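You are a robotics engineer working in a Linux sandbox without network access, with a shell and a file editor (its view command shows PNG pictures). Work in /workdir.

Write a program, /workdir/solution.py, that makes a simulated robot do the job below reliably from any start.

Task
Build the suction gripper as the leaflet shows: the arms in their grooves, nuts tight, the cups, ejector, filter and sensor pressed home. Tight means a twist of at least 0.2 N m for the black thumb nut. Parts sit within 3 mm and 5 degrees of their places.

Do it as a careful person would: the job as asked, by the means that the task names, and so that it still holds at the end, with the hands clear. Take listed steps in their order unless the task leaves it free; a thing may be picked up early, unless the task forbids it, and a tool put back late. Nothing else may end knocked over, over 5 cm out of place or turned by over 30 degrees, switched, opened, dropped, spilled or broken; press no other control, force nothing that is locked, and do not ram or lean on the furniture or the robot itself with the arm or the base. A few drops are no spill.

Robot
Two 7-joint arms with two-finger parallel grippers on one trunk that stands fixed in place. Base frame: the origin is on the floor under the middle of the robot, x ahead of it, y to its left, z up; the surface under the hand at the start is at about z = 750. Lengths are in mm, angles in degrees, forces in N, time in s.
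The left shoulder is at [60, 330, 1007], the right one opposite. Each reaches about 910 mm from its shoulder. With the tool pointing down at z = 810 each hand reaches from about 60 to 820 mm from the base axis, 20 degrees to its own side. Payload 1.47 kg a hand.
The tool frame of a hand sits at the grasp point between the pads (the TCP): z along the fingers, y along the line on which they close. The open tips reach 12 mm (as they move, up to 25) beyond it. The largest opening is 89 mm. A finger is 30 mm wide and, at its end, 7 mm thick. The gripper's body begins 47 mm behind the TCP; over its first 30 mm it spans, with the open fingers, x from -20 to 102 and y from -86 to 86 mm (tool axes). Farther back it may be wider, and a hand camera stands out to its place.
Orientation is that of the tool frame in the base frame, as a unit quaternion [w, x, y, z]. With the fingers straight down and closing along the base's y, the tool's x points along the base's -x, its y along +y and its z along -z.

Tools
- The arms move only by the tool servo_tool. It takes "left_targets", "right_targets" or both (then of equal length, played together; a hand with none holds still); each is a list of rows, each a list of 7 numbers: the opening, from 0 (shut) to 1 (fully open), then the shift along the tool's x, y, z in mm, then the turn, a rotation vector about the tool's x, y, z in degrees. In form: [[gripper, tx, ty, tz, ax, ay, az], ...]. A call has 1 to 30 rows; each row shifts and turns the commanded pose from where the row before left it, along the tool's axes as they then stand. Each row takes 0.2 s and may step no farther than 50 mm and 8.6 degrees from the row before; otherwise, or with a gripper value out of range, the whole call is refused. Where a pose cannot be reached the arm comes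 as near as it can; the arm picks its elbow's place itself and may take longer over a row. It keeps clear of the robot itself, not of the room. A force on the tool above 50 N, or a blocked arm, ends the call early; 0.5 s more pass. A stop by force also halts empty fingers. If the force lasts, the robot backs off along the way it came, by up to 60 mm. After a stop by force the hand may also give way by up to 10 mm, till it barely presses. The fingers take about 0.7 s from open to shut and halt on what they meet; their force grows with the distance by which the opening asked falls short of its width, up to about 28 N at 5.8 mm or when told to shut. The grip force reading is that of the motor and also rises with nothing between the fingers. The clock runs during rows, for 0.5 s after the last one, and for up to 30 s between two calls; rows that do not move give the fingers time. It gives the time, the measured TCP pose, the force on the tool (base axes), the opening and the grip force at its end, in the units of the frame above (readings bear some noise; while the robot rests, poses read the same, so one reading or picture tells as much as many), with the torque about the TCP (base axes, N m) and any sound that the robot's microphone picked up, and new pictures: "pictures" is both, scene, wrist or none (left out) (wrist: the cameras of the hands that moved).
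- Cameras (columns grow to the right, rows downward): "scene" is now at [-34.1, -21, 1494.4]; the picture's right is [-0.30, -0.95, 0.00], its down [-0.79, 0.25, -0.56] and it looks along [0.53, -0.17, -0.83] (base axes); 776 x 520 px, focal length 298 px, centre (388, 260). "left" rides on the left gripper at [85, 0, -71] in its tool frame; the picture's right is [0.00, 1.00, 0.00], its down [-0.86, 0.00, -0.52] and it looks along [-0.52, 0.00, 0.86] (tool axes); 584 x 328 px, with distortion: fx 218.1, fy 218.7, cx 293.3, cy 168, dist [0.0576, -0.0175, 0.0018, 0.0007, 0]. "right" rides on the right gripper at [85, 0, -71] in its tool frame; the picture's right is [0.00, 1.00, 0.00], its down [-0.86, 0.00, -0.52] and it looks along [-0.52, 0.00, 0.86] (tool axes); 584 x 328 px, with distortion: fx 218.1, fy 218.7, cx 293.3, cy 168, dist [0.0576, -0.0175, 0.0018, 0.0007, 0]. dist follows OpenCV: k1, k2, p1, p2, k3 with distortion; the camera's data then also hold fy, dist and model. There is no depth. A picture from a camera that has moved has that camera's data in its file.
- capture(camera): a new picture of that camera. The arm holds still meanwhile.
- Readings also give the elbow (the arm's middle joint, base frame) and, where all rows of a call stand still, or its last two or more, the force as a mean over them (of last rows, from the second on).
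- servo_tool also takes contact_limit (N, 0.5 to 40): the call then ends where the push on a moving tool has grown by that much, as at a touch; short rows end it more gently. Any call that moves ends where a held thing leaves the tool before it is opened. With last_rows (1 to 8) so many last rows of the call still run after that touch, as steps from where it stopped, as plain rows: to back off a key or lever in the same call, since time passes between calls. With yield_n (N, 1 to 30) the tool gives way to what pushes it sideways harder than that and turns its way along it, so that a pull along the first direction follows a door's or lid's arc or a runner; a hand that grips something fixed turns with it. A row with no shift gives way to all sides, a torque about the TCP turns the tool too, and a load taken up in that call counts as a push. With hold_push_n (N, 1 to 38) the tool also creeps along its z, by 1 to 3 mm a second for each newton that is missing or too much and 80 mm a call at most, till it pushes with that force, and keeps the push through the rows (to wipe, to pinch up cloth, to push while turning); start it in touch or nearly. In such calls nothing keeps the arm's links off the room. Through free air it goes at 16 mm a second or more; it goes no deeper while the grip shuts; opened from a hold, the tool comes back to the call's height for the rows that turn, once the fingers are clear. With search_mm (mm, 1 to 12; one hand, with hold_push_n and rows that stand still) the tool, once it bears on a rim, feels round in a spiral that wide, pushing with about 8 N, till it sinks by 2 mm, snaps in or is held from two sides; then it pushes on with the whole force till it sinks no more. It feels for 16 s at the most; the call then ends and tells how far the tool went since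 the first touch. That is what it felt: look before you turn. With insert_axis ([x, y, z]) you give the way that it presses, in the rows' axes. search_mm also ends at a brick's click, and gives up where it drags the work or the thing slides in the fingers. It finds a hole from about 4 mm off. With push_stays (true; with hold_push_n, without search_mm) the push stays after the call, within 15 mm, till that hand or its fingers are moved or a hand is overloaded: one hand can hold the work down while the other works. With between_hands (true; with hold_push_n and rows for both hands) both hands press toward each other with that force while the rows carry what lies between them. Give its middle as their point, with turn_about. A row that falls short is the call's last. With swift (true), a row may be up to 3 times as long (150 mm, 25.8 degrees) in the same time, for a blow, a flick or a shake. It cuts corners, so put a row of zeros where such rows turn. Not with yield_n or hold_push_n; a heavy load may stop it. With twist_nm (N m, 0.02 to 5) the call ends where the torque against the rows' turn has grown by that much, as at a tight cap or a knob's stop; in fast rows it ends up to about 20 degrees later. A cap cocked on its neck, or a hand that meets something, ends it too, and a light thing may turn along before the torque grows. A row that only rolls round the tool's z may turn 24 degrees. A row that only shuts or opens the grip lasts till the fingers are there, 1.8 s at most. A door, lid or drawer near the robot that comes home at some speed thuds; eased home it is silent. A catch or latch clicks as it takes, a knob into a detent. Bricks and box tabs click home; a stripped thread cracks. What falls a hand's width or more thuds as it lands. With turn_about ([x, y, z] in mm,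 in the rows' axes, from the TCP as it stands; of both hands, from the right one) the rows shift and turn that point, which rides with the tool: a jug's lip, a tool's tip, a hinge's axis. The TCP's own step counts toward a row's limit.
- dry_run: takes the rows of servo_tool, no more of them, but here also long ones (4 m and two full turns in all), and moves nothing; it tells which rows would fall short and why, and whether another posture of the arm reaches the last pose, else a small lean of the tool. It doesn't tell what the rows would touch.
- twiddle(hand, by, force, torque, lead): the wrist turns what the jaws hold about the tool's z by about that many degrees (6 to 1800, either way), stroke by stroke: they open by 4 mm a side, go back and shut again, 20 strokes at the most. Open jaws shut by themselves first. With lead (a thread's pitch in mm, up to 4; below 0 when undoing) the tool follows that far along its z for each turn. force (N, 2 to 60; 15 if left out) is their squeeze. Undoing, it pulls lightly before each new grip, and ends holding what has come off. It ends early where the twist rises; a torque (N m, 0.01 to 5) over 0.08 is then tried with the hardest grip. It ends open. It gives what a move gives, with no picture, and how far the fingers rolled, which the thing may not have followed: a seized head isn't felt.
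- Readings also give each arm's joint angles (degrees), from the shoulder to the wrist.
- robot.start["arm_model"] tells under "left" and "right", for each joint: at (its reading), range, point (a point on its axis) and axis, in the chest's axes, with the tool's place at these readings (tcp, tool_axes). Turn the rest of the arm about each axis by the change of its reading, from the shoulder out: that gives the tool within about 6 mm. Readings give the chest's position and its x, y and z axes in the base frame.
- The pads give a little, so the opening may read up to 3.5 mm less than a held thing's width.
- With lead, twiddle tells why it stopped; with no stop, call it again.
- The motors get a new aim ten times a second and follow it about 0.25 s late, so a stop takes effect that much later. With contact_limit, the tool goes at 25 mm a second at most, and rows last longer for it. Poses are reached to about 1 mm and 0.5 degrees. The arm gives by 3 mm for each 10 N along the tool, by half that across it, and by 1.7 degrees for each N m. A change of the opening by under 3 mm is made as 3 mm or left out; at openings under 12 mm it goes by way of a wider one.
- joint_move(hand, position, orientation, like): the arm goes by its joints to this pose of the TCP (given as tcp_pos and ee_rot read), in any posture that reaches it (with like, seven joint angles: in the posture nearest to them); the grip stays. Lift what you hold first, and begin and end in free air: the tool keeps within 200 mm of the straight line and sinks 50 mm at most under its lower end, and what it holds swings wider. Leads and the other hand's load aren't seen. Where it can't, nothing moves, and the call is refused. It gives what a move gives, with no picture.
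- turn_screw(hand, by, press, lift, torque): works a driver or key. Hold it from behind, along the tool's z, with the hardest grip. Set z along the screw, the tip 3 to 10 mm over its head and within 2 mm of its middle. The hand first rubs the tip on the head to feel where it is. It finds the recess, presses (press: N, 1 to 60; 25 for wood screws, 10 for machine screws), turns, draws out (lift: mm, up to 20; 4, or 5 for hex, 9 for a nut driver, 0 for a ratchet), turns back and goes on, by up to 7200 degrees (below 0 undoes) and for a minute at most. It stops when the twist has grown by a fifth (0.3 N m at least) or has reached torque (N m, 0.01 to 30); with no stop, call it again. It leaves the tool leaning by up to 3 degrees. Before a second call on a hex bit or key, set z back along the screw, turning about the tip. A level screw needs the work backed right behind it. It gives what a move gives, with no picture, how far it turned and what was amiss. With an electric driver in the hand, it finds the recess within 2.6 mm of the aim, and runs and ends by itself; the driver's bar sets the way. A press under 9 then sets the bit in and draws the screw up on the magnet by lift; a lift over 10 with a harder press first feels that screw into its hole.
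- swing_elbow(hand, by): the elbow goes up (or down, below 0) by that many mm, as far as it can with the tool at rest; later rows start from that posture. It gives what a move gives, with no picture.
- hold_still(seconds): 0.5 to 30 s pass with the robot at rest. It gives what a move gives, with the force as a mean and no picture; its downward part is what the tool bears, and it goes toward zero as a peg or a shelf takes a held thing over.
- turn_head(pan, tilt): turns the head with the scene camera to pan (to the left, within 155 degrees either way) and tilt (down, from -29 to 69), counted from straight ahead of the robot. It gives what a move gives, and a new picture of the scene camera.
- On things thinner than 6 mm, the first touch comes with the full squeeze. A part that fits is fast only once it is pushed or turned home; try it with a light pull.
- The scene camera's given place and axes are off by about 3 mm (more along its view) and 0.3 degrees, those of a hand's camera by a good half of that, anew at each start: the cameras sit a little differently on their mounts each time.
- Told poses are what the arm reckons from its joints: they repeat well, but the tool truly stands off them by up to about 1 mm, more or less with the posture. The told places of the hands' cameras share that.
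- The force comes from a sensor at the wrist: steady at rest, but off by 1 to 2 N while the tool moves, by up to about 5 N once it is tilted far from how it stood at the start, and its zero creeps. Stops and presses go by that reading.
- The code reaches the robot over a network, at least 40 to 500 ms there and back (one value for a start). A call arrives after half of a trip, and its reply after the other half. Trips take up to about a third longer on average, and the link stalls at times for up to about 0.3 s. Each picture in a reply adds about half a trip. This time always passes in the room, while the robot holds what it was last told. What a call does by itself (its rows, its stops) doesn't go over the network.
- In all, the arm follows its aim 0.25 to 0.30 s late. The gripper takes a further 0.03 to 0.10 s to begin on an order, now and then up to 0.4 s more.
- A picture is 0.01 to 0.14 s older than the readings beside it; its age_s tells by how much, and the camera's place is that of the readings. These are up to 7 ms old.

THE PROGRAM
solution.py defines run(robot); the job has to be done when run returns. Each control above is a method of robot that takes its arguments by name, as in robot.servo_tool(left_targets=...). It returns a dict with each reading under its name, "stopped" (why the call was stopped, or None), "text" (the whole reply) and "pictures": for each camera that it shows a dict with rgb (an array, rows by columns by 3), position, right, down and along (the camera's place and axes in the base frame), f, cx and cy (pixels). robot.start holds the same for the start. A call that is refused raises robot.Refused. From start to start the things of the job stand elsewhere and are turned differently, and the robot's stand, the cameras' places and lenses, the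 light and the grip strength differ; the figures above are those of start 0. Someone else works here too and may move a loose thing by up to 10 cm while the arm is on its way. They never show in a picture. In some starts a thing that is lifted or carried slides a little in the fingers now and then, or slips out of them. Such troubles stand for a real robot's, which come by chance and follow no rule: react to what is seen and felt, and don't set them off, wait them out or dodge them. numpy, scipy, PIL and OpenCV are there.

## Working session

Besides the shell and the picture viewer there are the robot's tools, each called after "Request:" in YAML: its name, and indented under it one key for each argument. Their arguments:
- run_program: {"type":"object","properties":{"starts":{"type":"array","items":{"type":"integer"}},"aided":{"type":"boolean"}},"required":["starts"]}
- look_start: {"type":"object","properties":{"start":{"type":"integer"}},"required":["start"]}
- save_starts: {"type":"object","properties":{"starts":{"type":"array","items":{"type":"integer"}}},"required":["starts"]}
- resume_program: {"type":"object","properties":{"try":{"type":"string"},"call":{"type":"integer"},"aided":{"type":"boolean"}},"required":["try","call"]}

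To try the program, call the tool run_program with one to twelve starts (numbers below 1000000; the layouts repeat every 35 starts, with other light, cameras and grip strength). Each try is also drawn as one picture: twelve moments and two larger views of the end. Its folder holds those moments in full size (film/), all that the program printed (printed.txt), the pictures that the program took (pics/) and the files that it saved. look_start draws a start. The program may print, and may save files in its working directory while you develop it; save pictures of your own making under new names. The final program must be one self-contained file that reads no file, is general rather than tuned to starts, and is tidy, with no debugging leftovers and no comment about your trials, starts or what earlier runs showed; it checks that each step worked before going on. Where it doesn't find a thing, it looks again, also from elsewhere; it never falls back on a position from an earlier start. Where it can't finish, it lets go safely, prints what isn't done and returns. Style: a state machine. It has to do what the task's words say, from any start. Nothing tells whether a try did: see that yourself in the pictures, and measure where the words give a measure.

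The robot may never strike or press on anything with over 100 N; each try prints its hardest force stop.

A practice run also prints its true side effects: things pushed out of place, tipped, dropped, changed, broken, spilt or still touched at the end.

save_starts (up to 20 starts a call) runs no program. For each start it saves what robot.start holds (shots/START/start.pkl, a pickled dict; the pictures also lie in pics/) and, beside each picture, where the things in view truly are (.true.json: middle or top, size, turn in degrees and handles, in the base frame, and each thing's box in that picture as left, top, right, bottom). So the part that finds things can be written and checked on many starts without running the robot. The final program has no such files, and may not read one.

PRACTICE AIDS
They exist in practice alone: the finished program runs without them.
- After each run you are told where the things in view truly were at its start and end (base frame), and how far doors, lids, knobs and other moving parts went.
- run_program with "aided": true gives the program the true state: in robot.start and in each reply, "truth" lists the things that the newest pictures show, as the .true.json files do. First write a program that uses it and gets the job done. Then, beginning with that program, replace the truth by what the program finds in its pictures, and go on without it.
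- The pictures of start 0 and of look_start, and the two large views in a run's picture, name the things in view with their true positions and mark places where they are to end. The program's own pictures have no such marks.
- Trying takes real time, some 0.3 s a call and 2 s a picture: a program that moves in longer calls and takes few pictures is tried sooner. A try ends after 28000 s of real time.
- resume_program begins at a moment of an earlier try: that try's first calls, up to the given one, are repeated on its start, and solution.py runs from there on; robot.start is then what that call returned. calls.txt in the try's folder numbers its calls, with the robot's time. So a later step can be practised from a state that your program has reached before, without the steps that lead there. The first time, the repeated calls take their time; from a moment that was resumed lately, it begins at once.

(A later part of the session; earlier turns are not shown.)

```bash
cd /workdir; cat src/g_job.py
```

```text
# ---------------------------------------------------------------- the job

class Job:
    """The state machine. Each state is a method that gives the next state."""
    FIRST_STATION = vec(490, 170, 1100), vec(580, 190, 750)
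    STATIONS = np.array([((-290, 150, 290), (-220, 170, 0)), ((-90, 390, 280), (-50, 340, 0)),
                         ((120, 300, 290), (50, 250, 0)), ((90, 50, 300), (20, 50, 0))], float)
    SPOTS = vec((0, 0), (1.6, 0), (-1.6, 0), (0, 1.4), (0, -1.4), (3.2, 0), (-3.2, 0),
                (1.8, 1.5), (-1.8, -1.5), (-1.8, 1.5), (1.8, -1.5))
    MOST_TOURS, MOST_TRIES, MOST_MISHAPS = 10, 16, 40
    TWIST, PUSH = 0.3, 32

    def __init__(self, robot):
        self.link, self.world = Link(robot), World()
        self.hands = {side: Hand(self.link, side) for side in SHOULDER}
        self.pilot = Pilot(self.world, self.hands)
        self.random = np.random.default_rng(0)
        self.count = collections.Counter()
        self.hand = self.hands['left']
        self.slot = self.route = self.hold = self.stop = None
        self.part = self.held = None        # the part in work and, while it is held, its pose in the tool's frame
        self.grasped = None                 # that pose as the grasp has left it
        self.hint = None                    # where a part has gone missing
        self.failed = []                    # (side, tool pose) of holds that haven't worked

    def run(self):
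        state = self.survey
        while state:
            try:
                state = state()
            except (Mishap, ArithmeticError, ValueError, IndexError) as mishap:
                print(f'{mishap}.')
                state = self.recover if self.may_try('mishaps', self.MOST_MISHAPS) else self.finish

    def may_try(self, what, most):
        self.count[what] += 1
        return self.count[what] <= most

    # ------------------------------------------------------------ looking

    def look(self):
        picture = self.link.call('capture', camera=self.hand.side)['pictures'][self.hand.side]
        view = View(self.hand, picture)
        if self.held:
            self.part.pose = view.tool @ self.held
        if self.world.board:
            view.balance(self.world.things())
        return view

    def look_from(self, eye, target):
        """A list of the view from eye toward target; it is empty if the hand in work can't get there."""
        along = unit(target - eye)
        right, rolls = unit(across(Y, along)), np.arange(0, 360, 15)
        tools = Pose(np.stack([right, np.cross(along, right), along], -1) @ spin(2, rolls), eye) @ CAMERA_MOUNT.inverse()
        joints, costs = best_posture(self.hand.side, tools)
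        clear = (Room(self.world, []).gaps(tools, FULL_OPENING, False, 20) > 20) & (angle(tools.axis, -Z) < 62)
        costs = np.where(clear, costs + 2 * np.sin(np.radians(rolls)) ** 2, np.inf)
        for best in np.argsort(costs)[:min(3, np.isfinite(costs).sum())]:
            with contextlib.suppress(NoWay):
                self.pilot.travel(self.hand, tools[best], joints[best])
                self.hand.set_opening(FULL_OPENING)
                return [self.look()]
        return []

    def look_around(self, point, out, up, bearings):
        """Views of a point from several sides, by the hand on its side."""
        self.hand = self.hands['left' if point[1] > 0 else 'right']
        back = bearing(SHOULDER[self.hand.side] - point)
        return [view for turned_by in bearings
                for view in self.look_from(point + up * Z + out * heading(back + turned_by), point)]

    def look_closely(self, slot):
        """Two close views of a slot, about square to each other; the first is taken from here if that will do."""
        point = self.world.seat(slot)(slot.kind.solid.middle)
        eye = (self.hand.pose @ CAMERA_MOUNT).inverse()(point)
        if norm(eye) > 220 or angle(eye, Z) > 30:
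            return self.look_around(point, 85, 145, (-45, 45)) or self.look_around(point, 85, 200, (0,))
        views = [self.look()]
        for turned_by in 90, -90, 60, -60:
            if len(views) < 2:
                views += self.look_from(point + 145 * Z + 85 * heading(bearing(views[0].camera.pos - point) + turned_by), point)
        return views

    def tour(self):
        """Views of the whole bench by both hands; each tour stands a little elsewhere than the one before."""
        views, stray = [], 40 * min(self.count['tours'] - 1, 1.5)
        for self.hand in sorted(self.hands.values(), key=lambda hand: hand is not self.hand):
            def visit(station, frame):
                eye, target = frame(station * self.pilot.outward(self.hand))
                shift = stray * self.random.normal(size=3) * (1, 1, 0.3)
                views.extend(self.look_from(eye + shift, target + across(shift, Z) * self.random.uniform(-1, 1.5)))

            visit(np.array(self.FIRST_STATION), Pose())
            if self.world.board or self.world.find_board(views):
                for station in self.STATIONS:
                    visit(station, self.world.board)
        return views

    def see_held(self, view):
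        """Looks how the part has shifted and turned in the fingers since the grasp. The camera can't tell a shift
        along its line of sight, so a shift that it sees is put down mostly to the part's weight."""
        kind, tool = self.part.kind, view.tool
        if kind.is_arm and abs(self.grasped.rot[1, 0]) > 0.5:
            return      # held by a nipple, the arm swivels freely, and it comes level as it is set down
        grasped = squeezed(kind, self.grasped, view.width)
        squash = min(1.0, (view.width + 1) / kind.width) if kind.is_cup else 1.0
        shape = grasped.inverse() @ Pose(np.diag([1, squash, 1])) @ grasped
        plain, down = unit(np.cross(Y, grasped(kind.solid.middle) - self.hand.camera.pos)), across(-tool.rot[2], Y)
        slide = unit(plain + 5 * dot(plain, down) * down)
        moves = scipy.linalg.block_diag([slide, Y, np.cross(slide, Y)], np.eye(3))
        pivots = np.arange(-30, 31, 6) if kind.is_arm else np.arange(-12, 13, 6)
        fit = Fit([(kind.solid, shape)], tool @ grasped, (1.2, 0.3, 0.2, 0.7, pivots[-1] / 8, 0.7),
                  frame=tool @ Pose(pos=(TIP - 6) * Z), moves=moves)
        self.part.pose, _ = self.world.trace(self.part, [view], fit, grid((0, -3.5, 3.5), [0], [0], [0], pivots, [0]))
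        self.held = tool.inverse() @ self.part.pose
        if norm(turn_of(grasped.rot.T @ self.held.rot)) > 8:
            self.grasped = self.held

    def see_slot(self, slot, views):
        """Corrects where the body, or the board, and the slot's arm are."""
        if slot in self.world.sockets:
            self.world.follow_board(views)
        elif not self.world.follow_body(views):
            self.world.body_lost = True
            raise Mishap('the body is not where it was')
        if slot.carrier:
            self.world.follow_arm(slot.carrier, views)

    # ------------------------------------------------------------ moving

    def bias(self, side, tools):
        """The added cost of holds like those that have failed, and of those far from where the hand is."""
        def likeness_to(pose, shift, twist):
            turned_by = np.degrees(np.arccos(np.clip((np.einsum('nij,ij->n', tools.rot, pose.rot) - 1) / 2, -1, 1)))
            return np.exp(-(norm(tools.pos - pose.pos) / shift) ** 2 - (turned_by / twist) ** 2)

        cost = sum(6 * likeness_to(pose, 12, 25) for failed_side, pose in self.failed if failed_side == side)
        return cost + (2.5 - 2.5 * likeness_to(self.hand.pose, 400, 30) if side == self.hand.side else 3)

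    def come_over(self, hold):
        self.hold, self.hand = hold, self.hands[hold.side]
        self.pilot.travel(self.hand, hold.hover, hold.joints)
        self.hand.set_opening(hold.opening)

    def reach_down(self, hold):
        """Takes the open hand from over a hold down to it."""
        hand, out = self.hand, way_out(hold.tool)
        hand.go(hold.hover, hold.opening)
        for off, stride in (10, 5), (0, 1.5):
            if hand.move(hold.tool.shifted(off * out), stride=stride, contact_limit=4)['stopped']:
                left = dot(hand.pose.pos - hold.tool.pos, out)
                if left > 2.5:
                    raise Mishap(f'the fingers met something {left:.0f} mm short of the {self.part.kind.name}')
                hand.move(hand.aim.shifted(out))
                break

    def lower(self, by, force):
        """Lowers the hand gently; tells whether it met something."""
        return bool(self.hand.move(self.hand.aim.shifted(-by * Z), stride=1.5, contact_limit=force)['stopped'])

    def withdraw(self, opening=None):
        """Takes the hand up and away from what it has worked on."""
        hand = self.hand
        if opening is not None:
            hand.set_opening(opening)
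        for by, stride in (15, 3), (HOVER - 15, 5):
            if hand.move(hand.aim.shifted(by * way_out(hand.aim)), stride=stride, contact_limit=10)['stopped']:
                raise Mishap(f'the {hand.side} hand was held back')

    def check_held(self):
        if self.hand.width < 6:
            raise Mishap(f'the {self.part.kind.name} is not in the fingers')

    def height_over(self, seat):
        self.check_held()
        return (self.hand.pose @ self.held).pos[2] - seat.pos[2]

    def line_up(self, seat, height):
        """Moves the part from where it was just seen to stand square over a seat; tells how far off it was."""
        pose = self.part.pose
        if self.part.kind.is_arm:
            rot = seat.rot @ spin(2, 180 * (dot(seat.rot[:, 0], pose.rot[:, 0]) < 0)) @ pose.rot.T
        else:
            rot = turn_between(pose.axis, seat.axis)
        shift = seat.pos + height * Z - pose.pos
        if self.hand.move(self.hand.aim.turned(rot, pose.pos).shifted(shift), stride=5, contact_limit=5)['stopped']:
            self.check_held()
            raise Mishap(f'the {self.part.kind.name} met something over its place')
        return norm(across(shift, Z)) + norm(turn_of(rot)) / 4

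    def bear(self, zero, push):
        """Sets how hard the hand pushes down, and yields sideways. zero is the force's reading in free air."""
        hand = self.hand
        return hand.move(hand.aim.shifted(hand.compliance @ (hand.force - zero - push * Z)), stride=0.8)

    def ease_off(self, zero):
        for _ in range(3):
            if norm(self.hand.force - zero) > 2:
                self.bear(zero, 0)

    def press(self, zero, travel):
        """Pushes down harder by steps till something snaps home, then eases off; tells whether the push got firm."""
        hand, snaps, start, stopped = self.hand, self.link.snaps, self.hand.pose.pos, False
        while True:
            push, gone = max((hand.force - zero)[2], 0), hand.pose.pos - start
            if stopped or self.link.snaps > snaps or push > self.PUSH or -gone[2] > travel:
                break
            step = hand.compliance @ (hand.force - zero - (push + 5) * Z) - Z - across(gone, Z) / 2
            stopped = hand.move(hand.aim.shifted(step), stride=0.8)['stopped']
        self.ease_off(zero)
        return push > self.PUSH - 4

    def is_caught(self):
        """Whether something holds the part against small moves to both sides."""
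        hand, middle, line, ends = self.hand, self.hand.aim, unit(across(self.hand.aim.rot[:, 1], Z)), []
        for by in 2, -2:
            hand.move(middle.shifted(by * line), stride=1)
            ends.append(dot(hand.force + hand.pose.pos, line))
        hand.move(middle, stride=1)
        return ends[1] > ends[0]

    def slide_on(self, slot):
        """Lowers an arm over its stud, feeling round if it sticks."""
        hand, seat = self.hand, self.world.seat(slot)
        self.lower(self.height_over(seat) + 1.5, 6)
        if self.height_over(seat) > 3:
            hand.servo([[0] * 7] * 3, hold_push_n=10, search_mm=5, insert_axis=(hand.pose.rot.T @ -Z).tolist())
            hand.aim = hand.pose
        return self.height_over(seat) < slot.entry / 2

    def probe(self, slot, zero):
        """Lowers the part where it is and leans on it; tells whether it has found its stud, nipple or hole."""
        seat = self.world.seat(slot)
        if not self.lower(self.height_over(seat) - slot.slack + 5, 2.5):
            raise Mishap(f'the {self.part.kind.name} met nothing at its place')
        touched = self.height_over(seat)
        if touched < slot.entry - 4:
            return True
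        for push in (4, 7, 9) if slot.snaps else (3, 5):
            self.bear(zero, push)
            if touched - self.height_over(seat) > 1.3:
                return True
        return False

    def feel_in(self, slot, zero):
        """Probes at spots round the place, the nearest first, and then takes the part as deep as it will go.
        Tells whether it stays there."""
        hand, seat, snaps = self.hand, self.world.seat(slot), self.link.snaps
        over, line = hand.aim, unit(across(hand.aim.rot[:, 1], Z))
        for number, spot in enumerate(self.SPOTS):
            if number:
                hand.move(hand.aim.shifted((over.pos[2] - hand.aim.pos[2]) * Z), stride=3)
                hand.move(over.shifted(spot @ [np.cross(Z, line), line]), stride=3)
            if self.probe(slot, zero):
                break
        else:
            return False
        if slot.snaps:
            self.press(zero, slot.entry + 2)
        else:
            self.ease_off(zero)
            self.lower(max(self.height_over(seat) - slot.slack, 0) + 2, 3)
        return self.link.snaps > snaps or self.height_over(seat) < slot.entry - 2.8 and self.is_caught()

    def straighten(self, slot):
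        """Turns a cup that the fingers hold on its nipple till it stands upright."""
        for _ in range(3):
            views = [self.look()]
            self.see_slot(slot, views)
            if not self.world.follow_part(slot, views) or self.world.astray(slot) or self.world.misfit(slot)[1] < 1.5:
                return
            pose = slot.part.pose
            upright = self.hand.aim.turned(turn_between(pose.axis, self.world.seat(slot).axis), pose.pos + 5 * Z)
            self.hand.move(upright, stride=1, contact_limit=8)

    def leave(self, pose, slot=None):
        """Notes that the part is no longer carried."""
        self.held, self.part.views = None, []
        self.world.put(self.part, pose, slot)

    # ------------------------------------------------------------ states

    def survey(self):
        """Finds the board, the body and the parts."""
        if not self.may_try('tours', self.MOST_TOURS):
            return self.finish
        views = self.tour()
        if not views or not self.world.map_bench(views):
            self.world.board = None
            return self.survey
        self.world.detect(views)
        return self.choose

    def search(self):
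        """Looks for what has gone missing: first near where it was, then all over."""
        world, slot, hint, self.hint = self.world, self.slot, self.hint, None
        if slot.tried and not slot.part and world.missing(slot.kind) and not world.body_lost:
            views = self.look_closely(slot)
            self.see_slot(slot, views)
            world.find_seated(slot, views)
            if slot.part:
                return self.choose
        if hint is not None:
            views = self.look_around(vec(*hint[:2], world.board.pos[2]), 105, 260, (-70, 70))
        elif self.may_try('tours', self.MOST_TOURS):
            views = self.tour()
        else:
            return self.finish
        if views:
            world.body_lost = not (world.follow_body(views) or hint is None and world.find_body(views)) and world.body_lost
            world.weed(views)
            for height in 10, 45, 80:
                world.detect(views, height, 0.04 * max(self.count['tours'] - 3, 0))
        self.count['searches'] += hint is None
        return self.choose

    def choose(self):
        """Picks the next thing to do for the first slot that isn't done."""
        world = self.world
        self.slot = slot = next((slot for slot in world.slots if not slot.done), None)
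        if not slot:
            return self.inspect
        unseen = any(map(world.missing, KINDS)) and self.count['searches'] < 1
        if world.body_lost or not slot.part and (unseen or not world.loose(slot.kind)):
            return self.search
        if not self.may_try(slot, self.MOST_TRIES):
            return self.finish
        if slot.part:
            return self.verify if slot.kind.is_arm else self.fasten
        for self.part in errands(world, slot):
            self.route = Route(world, self.part, slot, self.bias)
            self.hold = self.route.pick()
            if self.hold:
                self.count['approaches'] = 0
                return self.approach
        print(f'There is no way to take the {slot.kind.name} where it lies.')
        for part in world.loose(slot.kind):
            world.forget(part)
        return self.search

    def approach(self):
        """Goes over the part and looks at it from close by."""
        self.come_over(self.hold)
        view = self.look()
        if not self.world.refresh(self.part, view):
            print(f'The {self.part.kind.name} is not where it was.')
            return self.miss_part(self.part.middle)
        hold = self.hold = self.route.pick()
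        if not hold or not self.may_try('approaches', 4):
            return self.choose
        near = norm(hold.hover.pos - view.tool.pos) < 25 and norm(turn_of(view.tool.rot.T @ hold.tool.rot)) < 25
        return self.grasp if near and hold.side == self.hand.side else self.approach

    def miss_part(self, hint):
        self.world.forget(self.part)
        self.held, self.hint, self.count['searches'] = None, hint, 0
        return self.search

    def grasp(self):
        """Takes the part and lifts it."""
        hand, hold = self.hand, self.hold
        self.reach_down(hold)
        hand.set_opening(0)
        self.held = self.grasped = Pose(pos=(hand.pose.inverse() @ hold.tool).pos * (1, 0, 1)) @ hold.grip.inverse()
        self.count['troubles with this grip'] = 0
        self.check_held()
        self.world.put(self.part, self.part.pose)
        self.withdraw()
        self.check_held()
        return self.carry

    def carry(self):
        """Looks how the part sits in the fingers, and takes it over its next stop."""
        self.check_held()
        self.see_held(self.look())
        found = self.route.leads_on and self.route.place(self.hand.side, self.held.inverse())
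        if not found:
            return self.lay_down
        self.stop, self.hold = found
        self.slot.tried |= self.stop.slot is self.slot
        clear = 27 + (self.stop.slot.entry if self.stop.slot else 0)
        self.pilot.travel(self.hand, self.hold.tool.shifted(clear * Z), self.hold.joints, self.part)
        self.check_held()
        return self.mount if self.stop.slot else self.set_down

    def set_down(self):
        """Leaves the part at a free spot."""
        self.see_held(self.look())
        self.line_up(self.stop.pose, 6)
        self.lower(6.5, 3)
        self.check_held()
        self.leave(self.stop.rest)
        self.withdraw(self.hold.opening)
        return self.choose

    def lay_down(self):
        """Leaves the part at a free spot, tilted just as it is held."""
        hand, spot, yaws = self.hand, self.route.free_spot(), np.arange(-150, 181, 30)
        pose = hand.pose @ self.held
        under = vec(*pose(self.part.kind.solid.middle)[:2], pose(self.part.kind.solid.skin(5))[:, 2].min())
        tools = Pose(spin(2, yaws), spot + 60 * Z) @ hand.pose.shifted(-under)
        joints, costs = best_posture(hand.side, tools, -60)
        best = (costs + abs(yaws) / 30).argmin()
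        self.part.pose = pose
        self.pilot.travel(hand, tools[best], joints[best], self.part)
        return self.let_go

    def let_go(self):
        """Lowers the part on to whatever is under it and leaves it there."""
        if self.hand.width > 6:
            self.lower(np.clip(self.hand.pose.pos[2] - TABLE_TOP, 0, 300), 3)
        then = self.miss_part(self.hand.pose.pos)
        self.withdraw(self.hold.opening)
        return then

    def mount(self):
        """Lines the part up over its slot."""
        slot = self.stop.slot
        for number, height in enumerate((12, 4, 4, 4, 4)):
            view = self.look()
            self.see_slot(slot, [view])
            self.see_held(view)
            if self.line_up(self.world.seat(slot), slot.entry + height) < 1 and number > 1:
                break
        return self.insert

    def insert(self):
        """Puts the part in, and lets it go once it is felt to stay."""
        slot, kind, snaps = self.stop.slot, self.part.kind, self.link.snaps
        if not (self.slide_on(slot) if kind.is_arm else self.feel_in(slot, self.hand.force)):
            raise Mishap(f'the {kind.name} did not go in')
        snapped = self.link.snaps > snaps
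        self.leave(self.world.seat(slot).shifted((not snapped) * slot.slack * Z), slot)
        slot.fast = snapped
        if kind.is_cup and snapped:
            self.straighten(slot)
        self.withdraw(self.hold.opening)
        return self.verify if slot is self.slot else self.choose

    def verify(self):
        """Looks at the part in its slot."""
        slot, world, self.part = self.slot, self.world, self.slot.part
        views = self.look_closely(slot)
        self.see_slot(slot, views)
        if not world.follow_part(slot, views):
            print(f'The {slot.name} is not in its place.')
            return self.miss_part(world.seat(slot).pos)
        leeway = min(self.count[slot, 'checks'] / 3, 1)
        self.count[slot, 'checks'] += 1
        slot.done = (slot.fast or slot.kind.is_arm) and world.sits_well(slot, 2.3 + leeway / 2, 3 + 1.5 * leeway)
        if slot.done:
            print(f'The {slot.name} is in place.')
            self.failed = []
        elif world.astray(slot) or slot.kind.is_arm:
            world.put(slot.part, slot.part.pose)
        return self.choose

    def fasten(self):
        """Turns a nut tight, presses a fitting home with the fingertips, or a cup by a new grip on it."""
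        slot, kind, self.part = self.slot, self.slot.kind, self.slot.part
        grips = turning_grips() if kind is NUT else seating_grips(kind) if kind.is_cup else pressing_grips(kind)
        for _ in range(2):
            upright = self.world.seat(slot).shifted(self.world.misfit(slot)[0][2] * Z)
            hold = best_hold(grips.holds(Room(self.world, [self.part]), upright, 1, bias=self.bias))
            if not hold:
                raise Mishap(f'the {slot.name} is out of reach')
            self.come_over(hold)
            self.see_slot(slot, [self.look()])
        self.reach_down(hold)
        zero, snaps = self.hand.force, self.link.snaps
        if kind is NUT:
            slot.fast = self.tighten()
        elif kind.is_cup:
            self.hand.set_opening(0)
            if not (slot.fast and self.world.sits_well(slot, 2.3, 14)):
                slot.fast = self.press(zero, slot.entry + 4) or self.link.snaps > snaps
            self.straighten(slot)
            self.hand.set_opening(hold.opening)
        else:
            self.lower(14, 3)
            slot.fast = self.press(zero, slot.entry + 2) or self.link.snaps > snaps
        self.withdraw()
        return self.verify

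    def tighten(self):
        hand = self.hand
        for _ in range(4):
            reply = self.link.call('twiddle', hand=hand.side, by=1800, lead=1, torque=self.TWIST)
            hand.aim, hand.opening = hand.pose, hand.width
            if reply['stopped']:
                return 'torque' in reply['stopped']
        return False

    def inspect(self):
        """Looks over the whole gripper once more, and closely at what seems amiss."""
        world = self.world
        if self.may_try('inspections', 4):
            views = [view for y in (70, -70) for view in self.look_around(world.body(vec(0, y, 95)), 130, 170, (-60, 60))]
            world.follow_body(views)
            for self.slot in world.slots:
                chosen = world.best_views(views, self.slot.part.middle, 3)
                if chosen and not (world.follow_part(self.slot, chosen) and world.sits_well(self.slot, 3, 5)):
                    return self.verify
        return self.finish

    def recover(self):
        """Gets the hand clear after a mishap. A part that is still held gets a second try, and then a new grip."""
        hand = self.hand
        if self.hold:
            self.failed.append((self.hold.side, self.hold.tool))
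        hand.aim = hand.pose
        if not self.held:
            self.withdraw(max(hand.opening, self.hold.opening if self.hold else 0))
            return self.choose if self.world.leaflet else self.survey
        if hand.width < 6 or not self.may_try('troubles with this grip', 3):
            return self.let_go
        self.withdraw()
        return self.lay_down if self.world.body_lost or self.count['troubles with this grip'] > 1 else self.carry

    def finish(self):
        """Lets go of what is still held, takes the hands clear and tells what isn't done."""
        for step in [self.lay_down, self.let_go] if self.held else []:
            with contextlib.suppress(Mishap):
                step()
        for hand in self.hands.values():
            with contextlib.suppress(Mishap):
                self.pilot.park(hand)
        undone = [slot.name for slot in self.world.slots if not slot.done]
        print('Not done: ' + ', '.join(undone) + '.' if undone else 'The gripper is built.')


def run(robot):
    Job(robot).run()
```

```bash
cd /workdir; cat src/a_geom.py src/b_models.py
```

```text
"""Builds the suction gripper of the leaflet with two arms, from pictures and touch.

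The hand cameras find the kit's board, the gripper body and the loose parts by comparing their pictures
with models of the things. A planner picks grasps, and sets a part down for a new grasp where it lies
badly. A state machine (class Job) takes the leaflet's steps in order and checks each one.
Lengths are in mm, angles in degrees, forces in N.
"""
import collections
import contextlib
import copy
import functools
import itertools
from dataclasses import dataclass, field

import cv2
import numpy as np
import scipy.linalg
from scipy.spatial.transform import Rotation

cv2.setNumThreads(1)

# ---------------------------------------------------------------- geometry

X, Y, Z = np.eye(3)


def vec(*values):
    return np.array(values, float)


def dot(a, b):
    return (np.asarray(a) * b).sum(-1)


def norm(v):
    return np.sqrt(dot(v, v))


def unit(v):
    return v / np.maximum(norm(v), 1e-9)[..., None]


def across(v, axis):
    """The part of v that is square to the unit vector axis."""
    return v - dot(v, axis)[..., None] * axis


def angle(a, b):
    return np.degrees(np.arccos(np.clip(dot(unit(a), unit(b)), -1, 1)))


def heading(degrees):
    a = np.radians(degrees)
    return np.stack([np.cos(a), np.sin(a), np.zeros_like(a)], -1)


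def bearing(v):
    return np.degrees(np.arctan2(v[..., 1], v[..., 0]))


def transposed(matrix):
    return np.swapaxes(matrix, -1, -2)


def turn(rotvec):
    """Rotation matrices of rotation vectors."""
    flat = Rotation.from_rotvec(np.radians(rotvec).reshape(-1, 3)).as_matrix()
    return flat.reshape(np.shape(rotvec)[:-1] + (3, 3))


def turn_of(matrix):
    return Rotation.from_matrix(matrix).as_rotvec(degrees=True)


def spin(axis, degrees):
    """Rotation matrices about the axis with this index."""
    c, s = np.cos(np.radians(degrees)), np.sin(np.radians(degrees))
    i, j = (axis + 1) % 3, (axis + 2) % 3
    matrix = np.zeros(np.shape(degrees) + (3, 3))
    matrix[..., axis, axis] = 1
    matrix[..., i, i], matrix[..., j, j], matrix[..., i, j], matrix[..., j, i] = c, c, -s, s
    return matrix


def turn_between(a, b):
    """The smallest rotation that takes direction a to direction b."""
    return turn(unit(np.cross(a, b + vec(1e-7, 2e-7, 0))) * angle(a, b)[..., None])


def grid(*lines):
    """All combinations of values from the lines, one in each row."""
    return np.stack(np.meshgrid(*lines, indexing='ij'), -1).reshape(-1, len(lines)).astype(float)


class Pose:
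    """One placement or an array of them; pose @ pose chains, pose(points) carries points."""

    def __init__(self, rot=np.eye(3), pos=(0, 0, 0)):
        rot, pos = np.asarray(rot, float), np.asarray(pos, float)
        shape = np.broadcast_shapes(rot.shape[:-2], pos.shape[:-1])
        self.rot, self.pos = np.broadcast_to(rot, shape + (3, 3)), np.broadcast_to(pos, shape + (3,))

    @staticmethod
    def stack(poses):
        return Pose(np.concatenate([p.rot.reshape(-1, 3, 3) for p in poses]),
                    np.concatenate([p.pos.reshape(-1, 3) for p in poses]))

    def __len__(self):
        return len(self.pos.reshape(-1, 3))

    def __getitem__(self, index):
        return Pose(self.rot[index], self.pos[index])

    def __matmul__(self, other):
        return Pose(self.rot @ other.rot, (self.rot @ other.pos[..., None])[..., 0] + self.pos)

    def __call__(self, points):
        points = np.asarray(points)
        return points @ transposed(self.rot) + (self.pos if points.ndim == 1 else self.pos[..., None, :])

    def inverse(self):
        back = np.linalg.inv(self.rot)
        return Pose(back, -(back @ self.pos[..., None])[..., 0])

    def shifted(self, by):
        return Pose(self.rot, self.pos + by)

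    def turned(self, rot, about):
        return Pose(rot, about) @ self.shifted(-about)

    @property
    def axis(self):
        return self.rot[..., 2]


class Solid:
    """Boxes (x0, x1, y0, y1, z0, z1, material) and upright cones (x, y, z0, z1, r0, r1, material)."""

    def __init__(self, boxes=(), cones=(), spacing=2.0):
        self.boxes = np.array(boxes, float).reshape(-1, 7)
        self.cones = np.array(cones, float).reshape(-1, 7)
        self.material = np.r_[self.boxes[:, 6], self.cones[:, 6]].astype(np.uint8)
        x, y, z0, z1, r0, r1 = self.cones[:, :6].T
        r = np.maximum(r0, r1)
        self.bounds = np.r_[self.boxes[:, :6], np.c_[x - r, x + r, y - r, y + r, z0, z1]].reshape(-1, 3, 2)
        self.corners = np.stack([self.bounds[:, (0, 1, 2), pick]
                                 for pick in itertools.product((0, 1), repeat=3)], 1)
        self.low, self.high = self.bounds[..., 0].min(0), self.bounds[..., 1].max(0)
        self.middle = (self.low + self.high) / 2
        self.spacing = spacing

    def hull(self, margin=0.0):
        """Corners of the box round the whole solid."""
        return grid(*zip(self.low - margin, self.high + margin))

    def _steps(self, length, spacing=None):
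        count = max(1, int(length / (spacing or self.spacing) + 0.37))
        return (np.arange(count) + 0.5) / count

    def _sharp_edges(self):
        points, tangents = [], []
        for bounds in self.bounds[:len(self.boxes)]:
            for a, j, k in itertools.product(range(3), (0, 1), (0, 1)):
                length = bounds[a, 1] - bounds[a, 0]
                if length >= 1:
                    line = np.tile(np.roll([0, bounds[a - 2, j], bounds[a - 1, k]], a), (len(self._steps(length)), 1))
                    line[:, a] = bounds[a, 0] + length * self._steps(length)
                    points.append(line)
                    tangents.append(np.tile(np.eye(3)[a], (len(line), 1)))
        for x, y, z0, z1, r0, r1, _ in self.cones:
            for z, r in ((z1, r1), (z0, r0))[:1 if z1 - z0 < 0.5 else 2]:
                out = heading(360 * self._steps(max(2 * np.pi * r, 12 * self.spacing)))
                points.append(vec(x, y, z) + r * out)
                tangents.append(np.cross(Z, out))
        flanks = [(*c[:6], s) for c in self.cones if c[3] - c[2] > 1 for s in self._steps(c[3] - c[2])]
        return np.vstack(points), np.vstack(tangents), np.array(flanks).reshape(-1, 7)

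    def edges(self, eye):
        """Points and tangents of all edges, and of the cones' outlines as seen from eye."""
        points, tangents, flanks = self._sharp_edges
        x, y, z0, z1, r0, r1, share = flanks.T
        slope = (r1 - r0) / (z1 - z0)
        to_eye = np.c_[eye[0] - x, eye[1] - y]
        cosine = (r0 + slope * (eye[2] - z0)) / np.maximum(norm(to_eye), 1e-6)
        half = np.degrees(np.arccos(np.clip(cosine, -1, 1)))
        points, tangents = [points], [tangents]
        for side in (-1, 1):
            out = heading(bearing(to_eye) + side * half)
            line = np.c_[x, y, z0 + share * (z1 - z0)] + out * (r0 + share * (r1 - r0))[:, None]
            points.append(line[abs(cosine) < 1])
            tangents.append(unit(Z + out * slope[:, None])[abs(cosine) < 1])
        return np.vstack(points), np.vstack(tangents)

    @functools.lru_cache(maxsize=200)
    def skin(self, spacing):
        """Points spread over all faces."""
        points = []
        for bounds in self.bounds[:len(self.boxes)]:
            lines = [np.linspace(low, high, int(np.ceil((high - low) / spacing)) + 1) for low, high in bounds]
            points += [grid(*[bounds[b] if b == a else lines[b] for b in range(3)]) for a in range(3)]
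        for x, y, z0, z1, r0, r1, _ in self.cones:
            count = int(np.ceil(np.hypot(z1 - z0, r1 - r0) / spacing)) + 1
            rings = list(zip(np.linspace(z0, z1, count), np.linspace(r0, r1, count)))
            rings += [(z, r) for z, rim in ((z0, r0), (z1, r1)) for r in np.arange(0, rim, spacing)]
            for z, r in rings:
                count = 4 * int(np.ceil(np.pi * r / 2 / spacing)) or 1
                points.append(vec(x, y, z) + r * heading(np.arange(count) * 360 / count))
        return np.vstack(points).astype(np.float32)

    def cast(self, pose, eye, rays, pieces=None):
        """How far along each ray from eye the solid at each pose is met (inf if never), and on which face.
        Each piece has three face numbers."""
        back = pose.inverse()
        start = np.moveaxis(back(eye).astype(np.float32)[..., None], -2, 0)
        step = np.moveaxis(back.rot.astype(np.float32) @ rays.T.astype(np.float32), -2, 0) + np.float32(1e-9)
        depth = np.full(step.shape[1:], np.inf, np.float32)
        faces = np.zeros(depth.shape, np.uint8)
        with np.errstate(all='ignore'):
            for i in range(len(self.material)) if pieces is None else pieces:
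                if i < len(self.boxes):
                    reach, met, face = self._meet_box(self.bounds[i].tolist(), start, step)
                else:
                    reach, met, face = self._meet_cone(self.cones[i - len(self.boxes)].tolist(), start, step)
                met &= (reach > 0) & (reach < depth)
                np.copyto(depth, reach, where=met)
                np.copyto(faces, face + np.uint8(3 * i), where=met)
        return depth, faces

    @staticmethod
    def _meet_box(bounds, start, step):
        ends = [((low - s) / d, (high - s) / d) for (low, high), s, d in zip(bounds, start, step)]
        entries = [np.minimum(*pair) for pair in ends]
        near = functools.reduce(np.maximum, entries)
        far = functools.reduce(np.minimum, [np.maximum(*pair) for pair in ends])
        return near, near <= far, (near > entries[0]) * np.uint8(1) + (near == entries[2])

    @staticmethod
    def _meet_cone(cone, start, step):
        x, y, z0, z1, r0, r1, _ = cone
        (ox, oy, oz), (dx, dy, dz) = (start[0] - x, start[1] - y, start[2]), step
        slope = (r1 - r0) / (z1 - z0)
        radius = r0 + slope * (oz - z0)
        flat, toward, off = dx * dx + dy * dy, ox * dx + oy * dy, ox * ox + oy * oy
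        a, b = flat - slope * slope * dz * dz, toward - slope * radius * dz
        flank = (-b - np.sqrt(b * b - a * (off - radius * radius))) / a
        on_flank = abs(oz - (z0 + z1) / 2 + flank * dz) <= (z1 - z0) / 2
        above = (oz > (z0 + z1) / 2).astype(np.float32)
        cap = (z0 + above * (z1 - z0) - oz) / dz
        on_cap = (cap * (cap * flat + 2 * toward) <= (r0 + above * (r1 - r0)) ** 2 - off) & ((oz > z1) | (oz < z0))
        return np.where(on_cap, cap, flank), on_cap | on_flank, on_cap


def lathe(profile, x=0.0, y=0.0):
    """Cones of a turned shape from rows (z0, z1, r0, r1, material)."""
    return [(x, y, *row) for row in profile]


def mirrored(boxes):
    """The boxes together with their mirror images across y = 0."""
    return list(boxes) + [(x0, x1, -y1, -y0, *rest) for x0, x1, y0, y1, *rest in boxes]


# ---------------------------------------------------------------- the things

(OTHER, TABLE, BOARD, SILVER, STEEL, BRASS, BLACK, PLATE, BLOCK, BLUE, ORANGE, RED, GREEN, WHITE, YELLOW,
 FINGER, PAPER, CLOTH, HOLE, GREY) = range(20)

# The board and the body have their origins under the body's middle, on the board's top.
TABLE_TOP, BOARD_THICKNESS = 750.0, 8.0
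STUDS = (112.0, -112.0, 0.0)
PORTS = ((26.0, 56.0), (-26.0, 56.0), (0.0, -56.0))
SOCKETS = (-200.0, -262.0, -324.0)
PANEL = (-188.8, 129.0, -370.0, 370.0, -BOARD_THICKNESS, 0.0, BOARD)
RESTS = [(15 + side * half - 4, 15 + side * half + 4, y - 15, y + 15, 0, 8, GREY)
         for y, half in ((196, 54), (258, 35), (320, 54)) for side in (-1, 1)]
BLOCKS = [(-100, -80, y - 10, y + 10, 0, 12, GREY) for y in SOCKETS]
KIT_BOARD = Solid(
    [PANEL, (-183, -164.7, -75, 75, 0, 0.2, YELLOW), *RESTS, *BLOCKS,
     *[(-94.6, -85.4, y - 4.6, y + 4.6, 12, 12.1, HOLE) for y in SOCKETS]],
    [(x, y, 0, 8, 2.9, 2.9, GREY) for x in (15, 80) for y in SOCKETS], spacing=4)
BODY = Solid(
    [(-65, 65, -90, 90, 0, 12, PLATE), (-60, -52, -40, 40, 12, 12.2, YELLOW),
     (-19.2, 19.2, -135, 135, 41, 67, SILVER),
     (19.2, 41.7, 41.3, 70.6, 43.5, 66.8, BLOCK), (-41.7, -19.2, 41.3, 70.6, 43.5, 66.8, BLOCK),
     *[(-19.2, 19.2, y + side - 2, y + side + 2, 67, 72, SILVER) for y in STUDS for side in (-14, 14)]],
    [(0, 0, 12, 32, 28, 28, SILVER), (0, 0, 32, 41, 38, 38, SILVER),
     *[(0, y, 67, 94, 2.8, 2.8, STEEL) for y in STUDS],
     *[(x, y, 66.8, 77.4, 7.9, 7.9, BRASS) for x, y in PORTS],
     *[(x, y, 77.4, 77.5, 4.2, 4.2, HOLE) for x, y in PORTS]], spacing=3)

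# What stands round the board: the leaflet behind it, stacked cloth at its left, a heap of cloth at its right.
LEAFLET = Solid([(0, 6, -210, 210, 0, 308, PAPER)], spacing=6)
LEAFLET_LEAN = Pose(spin(1, 30.8))
SURROUNDINGS = Solid(
    [(-470, 420, -800, 800, -9, -8, TABLE), (-199, 173, 403, 700, -8, 34, CLOTH), (-158, -80, -620, -428, -8, 30, CLOTH)],
    [cone for x, y, r in ((-58, -474, 77), (-8, -540, 85), (-80, -565, 70))
     for cone in lathe([(-8, 75, r, r, CLOTH), (75, 122, r, r - 30, CLOTH)], x, y)])


@dataclass(eq=False)
class Kind:
    """A kind of part. Its origin is the middle of its lower end, and z points up once it is mounted."""
    name: str
    count: int
    solid: Solid
    colour: int
    rests: tuple            # the tilts at which it can lie on a level surface
    tips: float             # how far above its lower end the fingertips should be to mount it
    lean: float             # a lean of the tool that starts to hinder mounting it
    reach: float = 0.0      # from an arm's middle to its nipples
    squashed: float = 0.0   # a cup's width in the grip

    @property
    def width(self):
        return 2 * self.solid.high[1]

    @property
    def is_arm(self):
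        return self.reach > 0

    @property
    def is_cup(self):
        return self.squashed > 0


def arm_kind(name, count, half, reach, colour):
    nipple = [(14, 18, 7.4, 7.4, BRASS), (18, 36, 6.1, 6.1, STEEL), (36, 45, 3.4, 3.4, STEEL)]
    cones = lathe(nipple, reach) + lathe(nipple, -reach) + lathe([(14, 14.1, 3.5, 3.5, HOLE)])
    return Kind(name, count, Solid([(-half, half, -10, 10, 0, 14, colour)], cones), colour, (0, 90), 6.5, 15, reach)


def turned(*profile):
    return Solid(cones=lathe(profile), spacing=1.5)


STEM = (0, 10, 4, 4, STEEL)
LONG_ARM = arm_kind('long arm', 2, 90, 78, SILVER)
SHORT_ARM = arm_kind('short arm', 1, 62, 50, BLACK)
NUT = Kind('thumb nut', 3, turned((0, 8, 6.5, 6.5, BLACK), (8, 19, 13.3, 13.3, BLACK), (19, 19.1, 3, 3, HOLE)),
           BLACK, (0, 50, 90, 180), 7, 17)
BLUE_CUP = Kind('blue cup', 4, turned((0, 12, 7.6, 7.6, BLUE), (12, 16, 7.6, 13, BLUE), (16, 19.3, 13, 8, BLUE),
                                      (19.3, 23, 8, 13, BLUE), (23, 27, 13, 8, BLUE), (27, 32, 8, 15, BLUE)),
                BLUE, (0, 71, 83, 180), 13, 11, squashed=20)
ORANGE_CUP = Kind('orange cup', 2, turned((0, 12, 8, 8, ORANGE), (12, 18, 8, 9.2, ORANGE), (18, 25, 9.2, 18, ORANGE)),
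                  ORANGE, (0, 68, 180), 12, 11, squashed=24)
EJECTOR = Kind('ejector', 1, turned(STEM, (10, 30, 9, 9, RED), (30, 46, 7.5, 7.5, RED), (46, 46.1, 5.2, 5.2, BLACK)),
               RED, (0, 90, 180), 14, 20)
FILTER = Kind('filter', 1, turned(STEM, (10, 15, 10.6, 10.6, GREY), (15, 39, 10.2, 10.2, WHITE), (39, 43, 11, 11, WHITE)),
              WHITE, (0, 89, 180), 14, 20)
SENSOR = Kind('sensor', 1, turned(STEM, (10, 15.5, 7, 7, STEEL), (15.5, 34, 12, 12, GREEN), (34, 34.1, 4, 4, WHITE)),
              GREEN, (0, 90, 180), 15, 20)
FITTINGS = (EJECTOR, FILTER, SENSOR)
KINDS = (BLUE_CUP, ORANGE_CUP, EJECTOR, SENSOR, LONG_ARM, SHORT_ARM, NUT, FILTER)

# The gripper, in the tool's frame.
FULL_OPENING = 88.8
CAMERA_MOUNT = Pose(np.array([Y, (-0.8554, 0, -0.5180), (-0.5180, 0, 0.8554)]).T, (85, 0, -70.8))
PALM = Solid([(-28, 28, -53, 53, -75, -47, FINGER), (-38, 38, -53, 53, -150, -75, FINGER),
              (-60, -33, -16, 16, -121, -82, FINGER), (38, 110, -15, 15, -100, -67, FINGER),
              (-38, 38, -38, 38, -195, -150, FINGER)])


def fingertip(width):
    """How far the fingers reach beyond the TCP at this opening."""
    return np.sqrt(55 ** 2 - (width / 2 - 9) ** 2) - 29.8


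def fingers(width):
    """The fingers as the hand's camera sees them."""
    y, tip = width / 2, fingertip(width) - 2.45
    return Solid(mirrored([(-14.4, 13.2, y, y + 1.05, tip - 38, tip + 0.7, FINGER),
                           (-16.7, 15.5, y + 1.05, y + 7.2, tip - 39, tip, FINGER),
                           (-8.9, 7.7, y + 7.2, y + 14, tip - 50, tip - 9.3, FINGER)]), spacing=1.5)


@functools.lru_cache(maxsize=None)
def jaws(width):
    """The room that the fingers and their links take up."""
    y, tip = width / 2, fingertip(width)
    knuckle = vec(*[np.interp(width, (0, 22, 45, 89), line) for line in ((52, 62.5, 72.5, 87), (-38, -42, -50, -70))])
    corners = np.linspace(vec(y + 19, tip - 38), knuckle, 5)
    links = [(-9, 9, y, out, -75, z, FINGER) for out, z in zip(corners[1:, 0], corners[:-1, 1])]
    return Solid(mirrored([(-16, 16, y, y + 7.2, tip - 39, tip, FINGER),
                           (-9, 9, y + 7.2, y + 14, tip - 50, tip - 11, FINGER), *links]))
```

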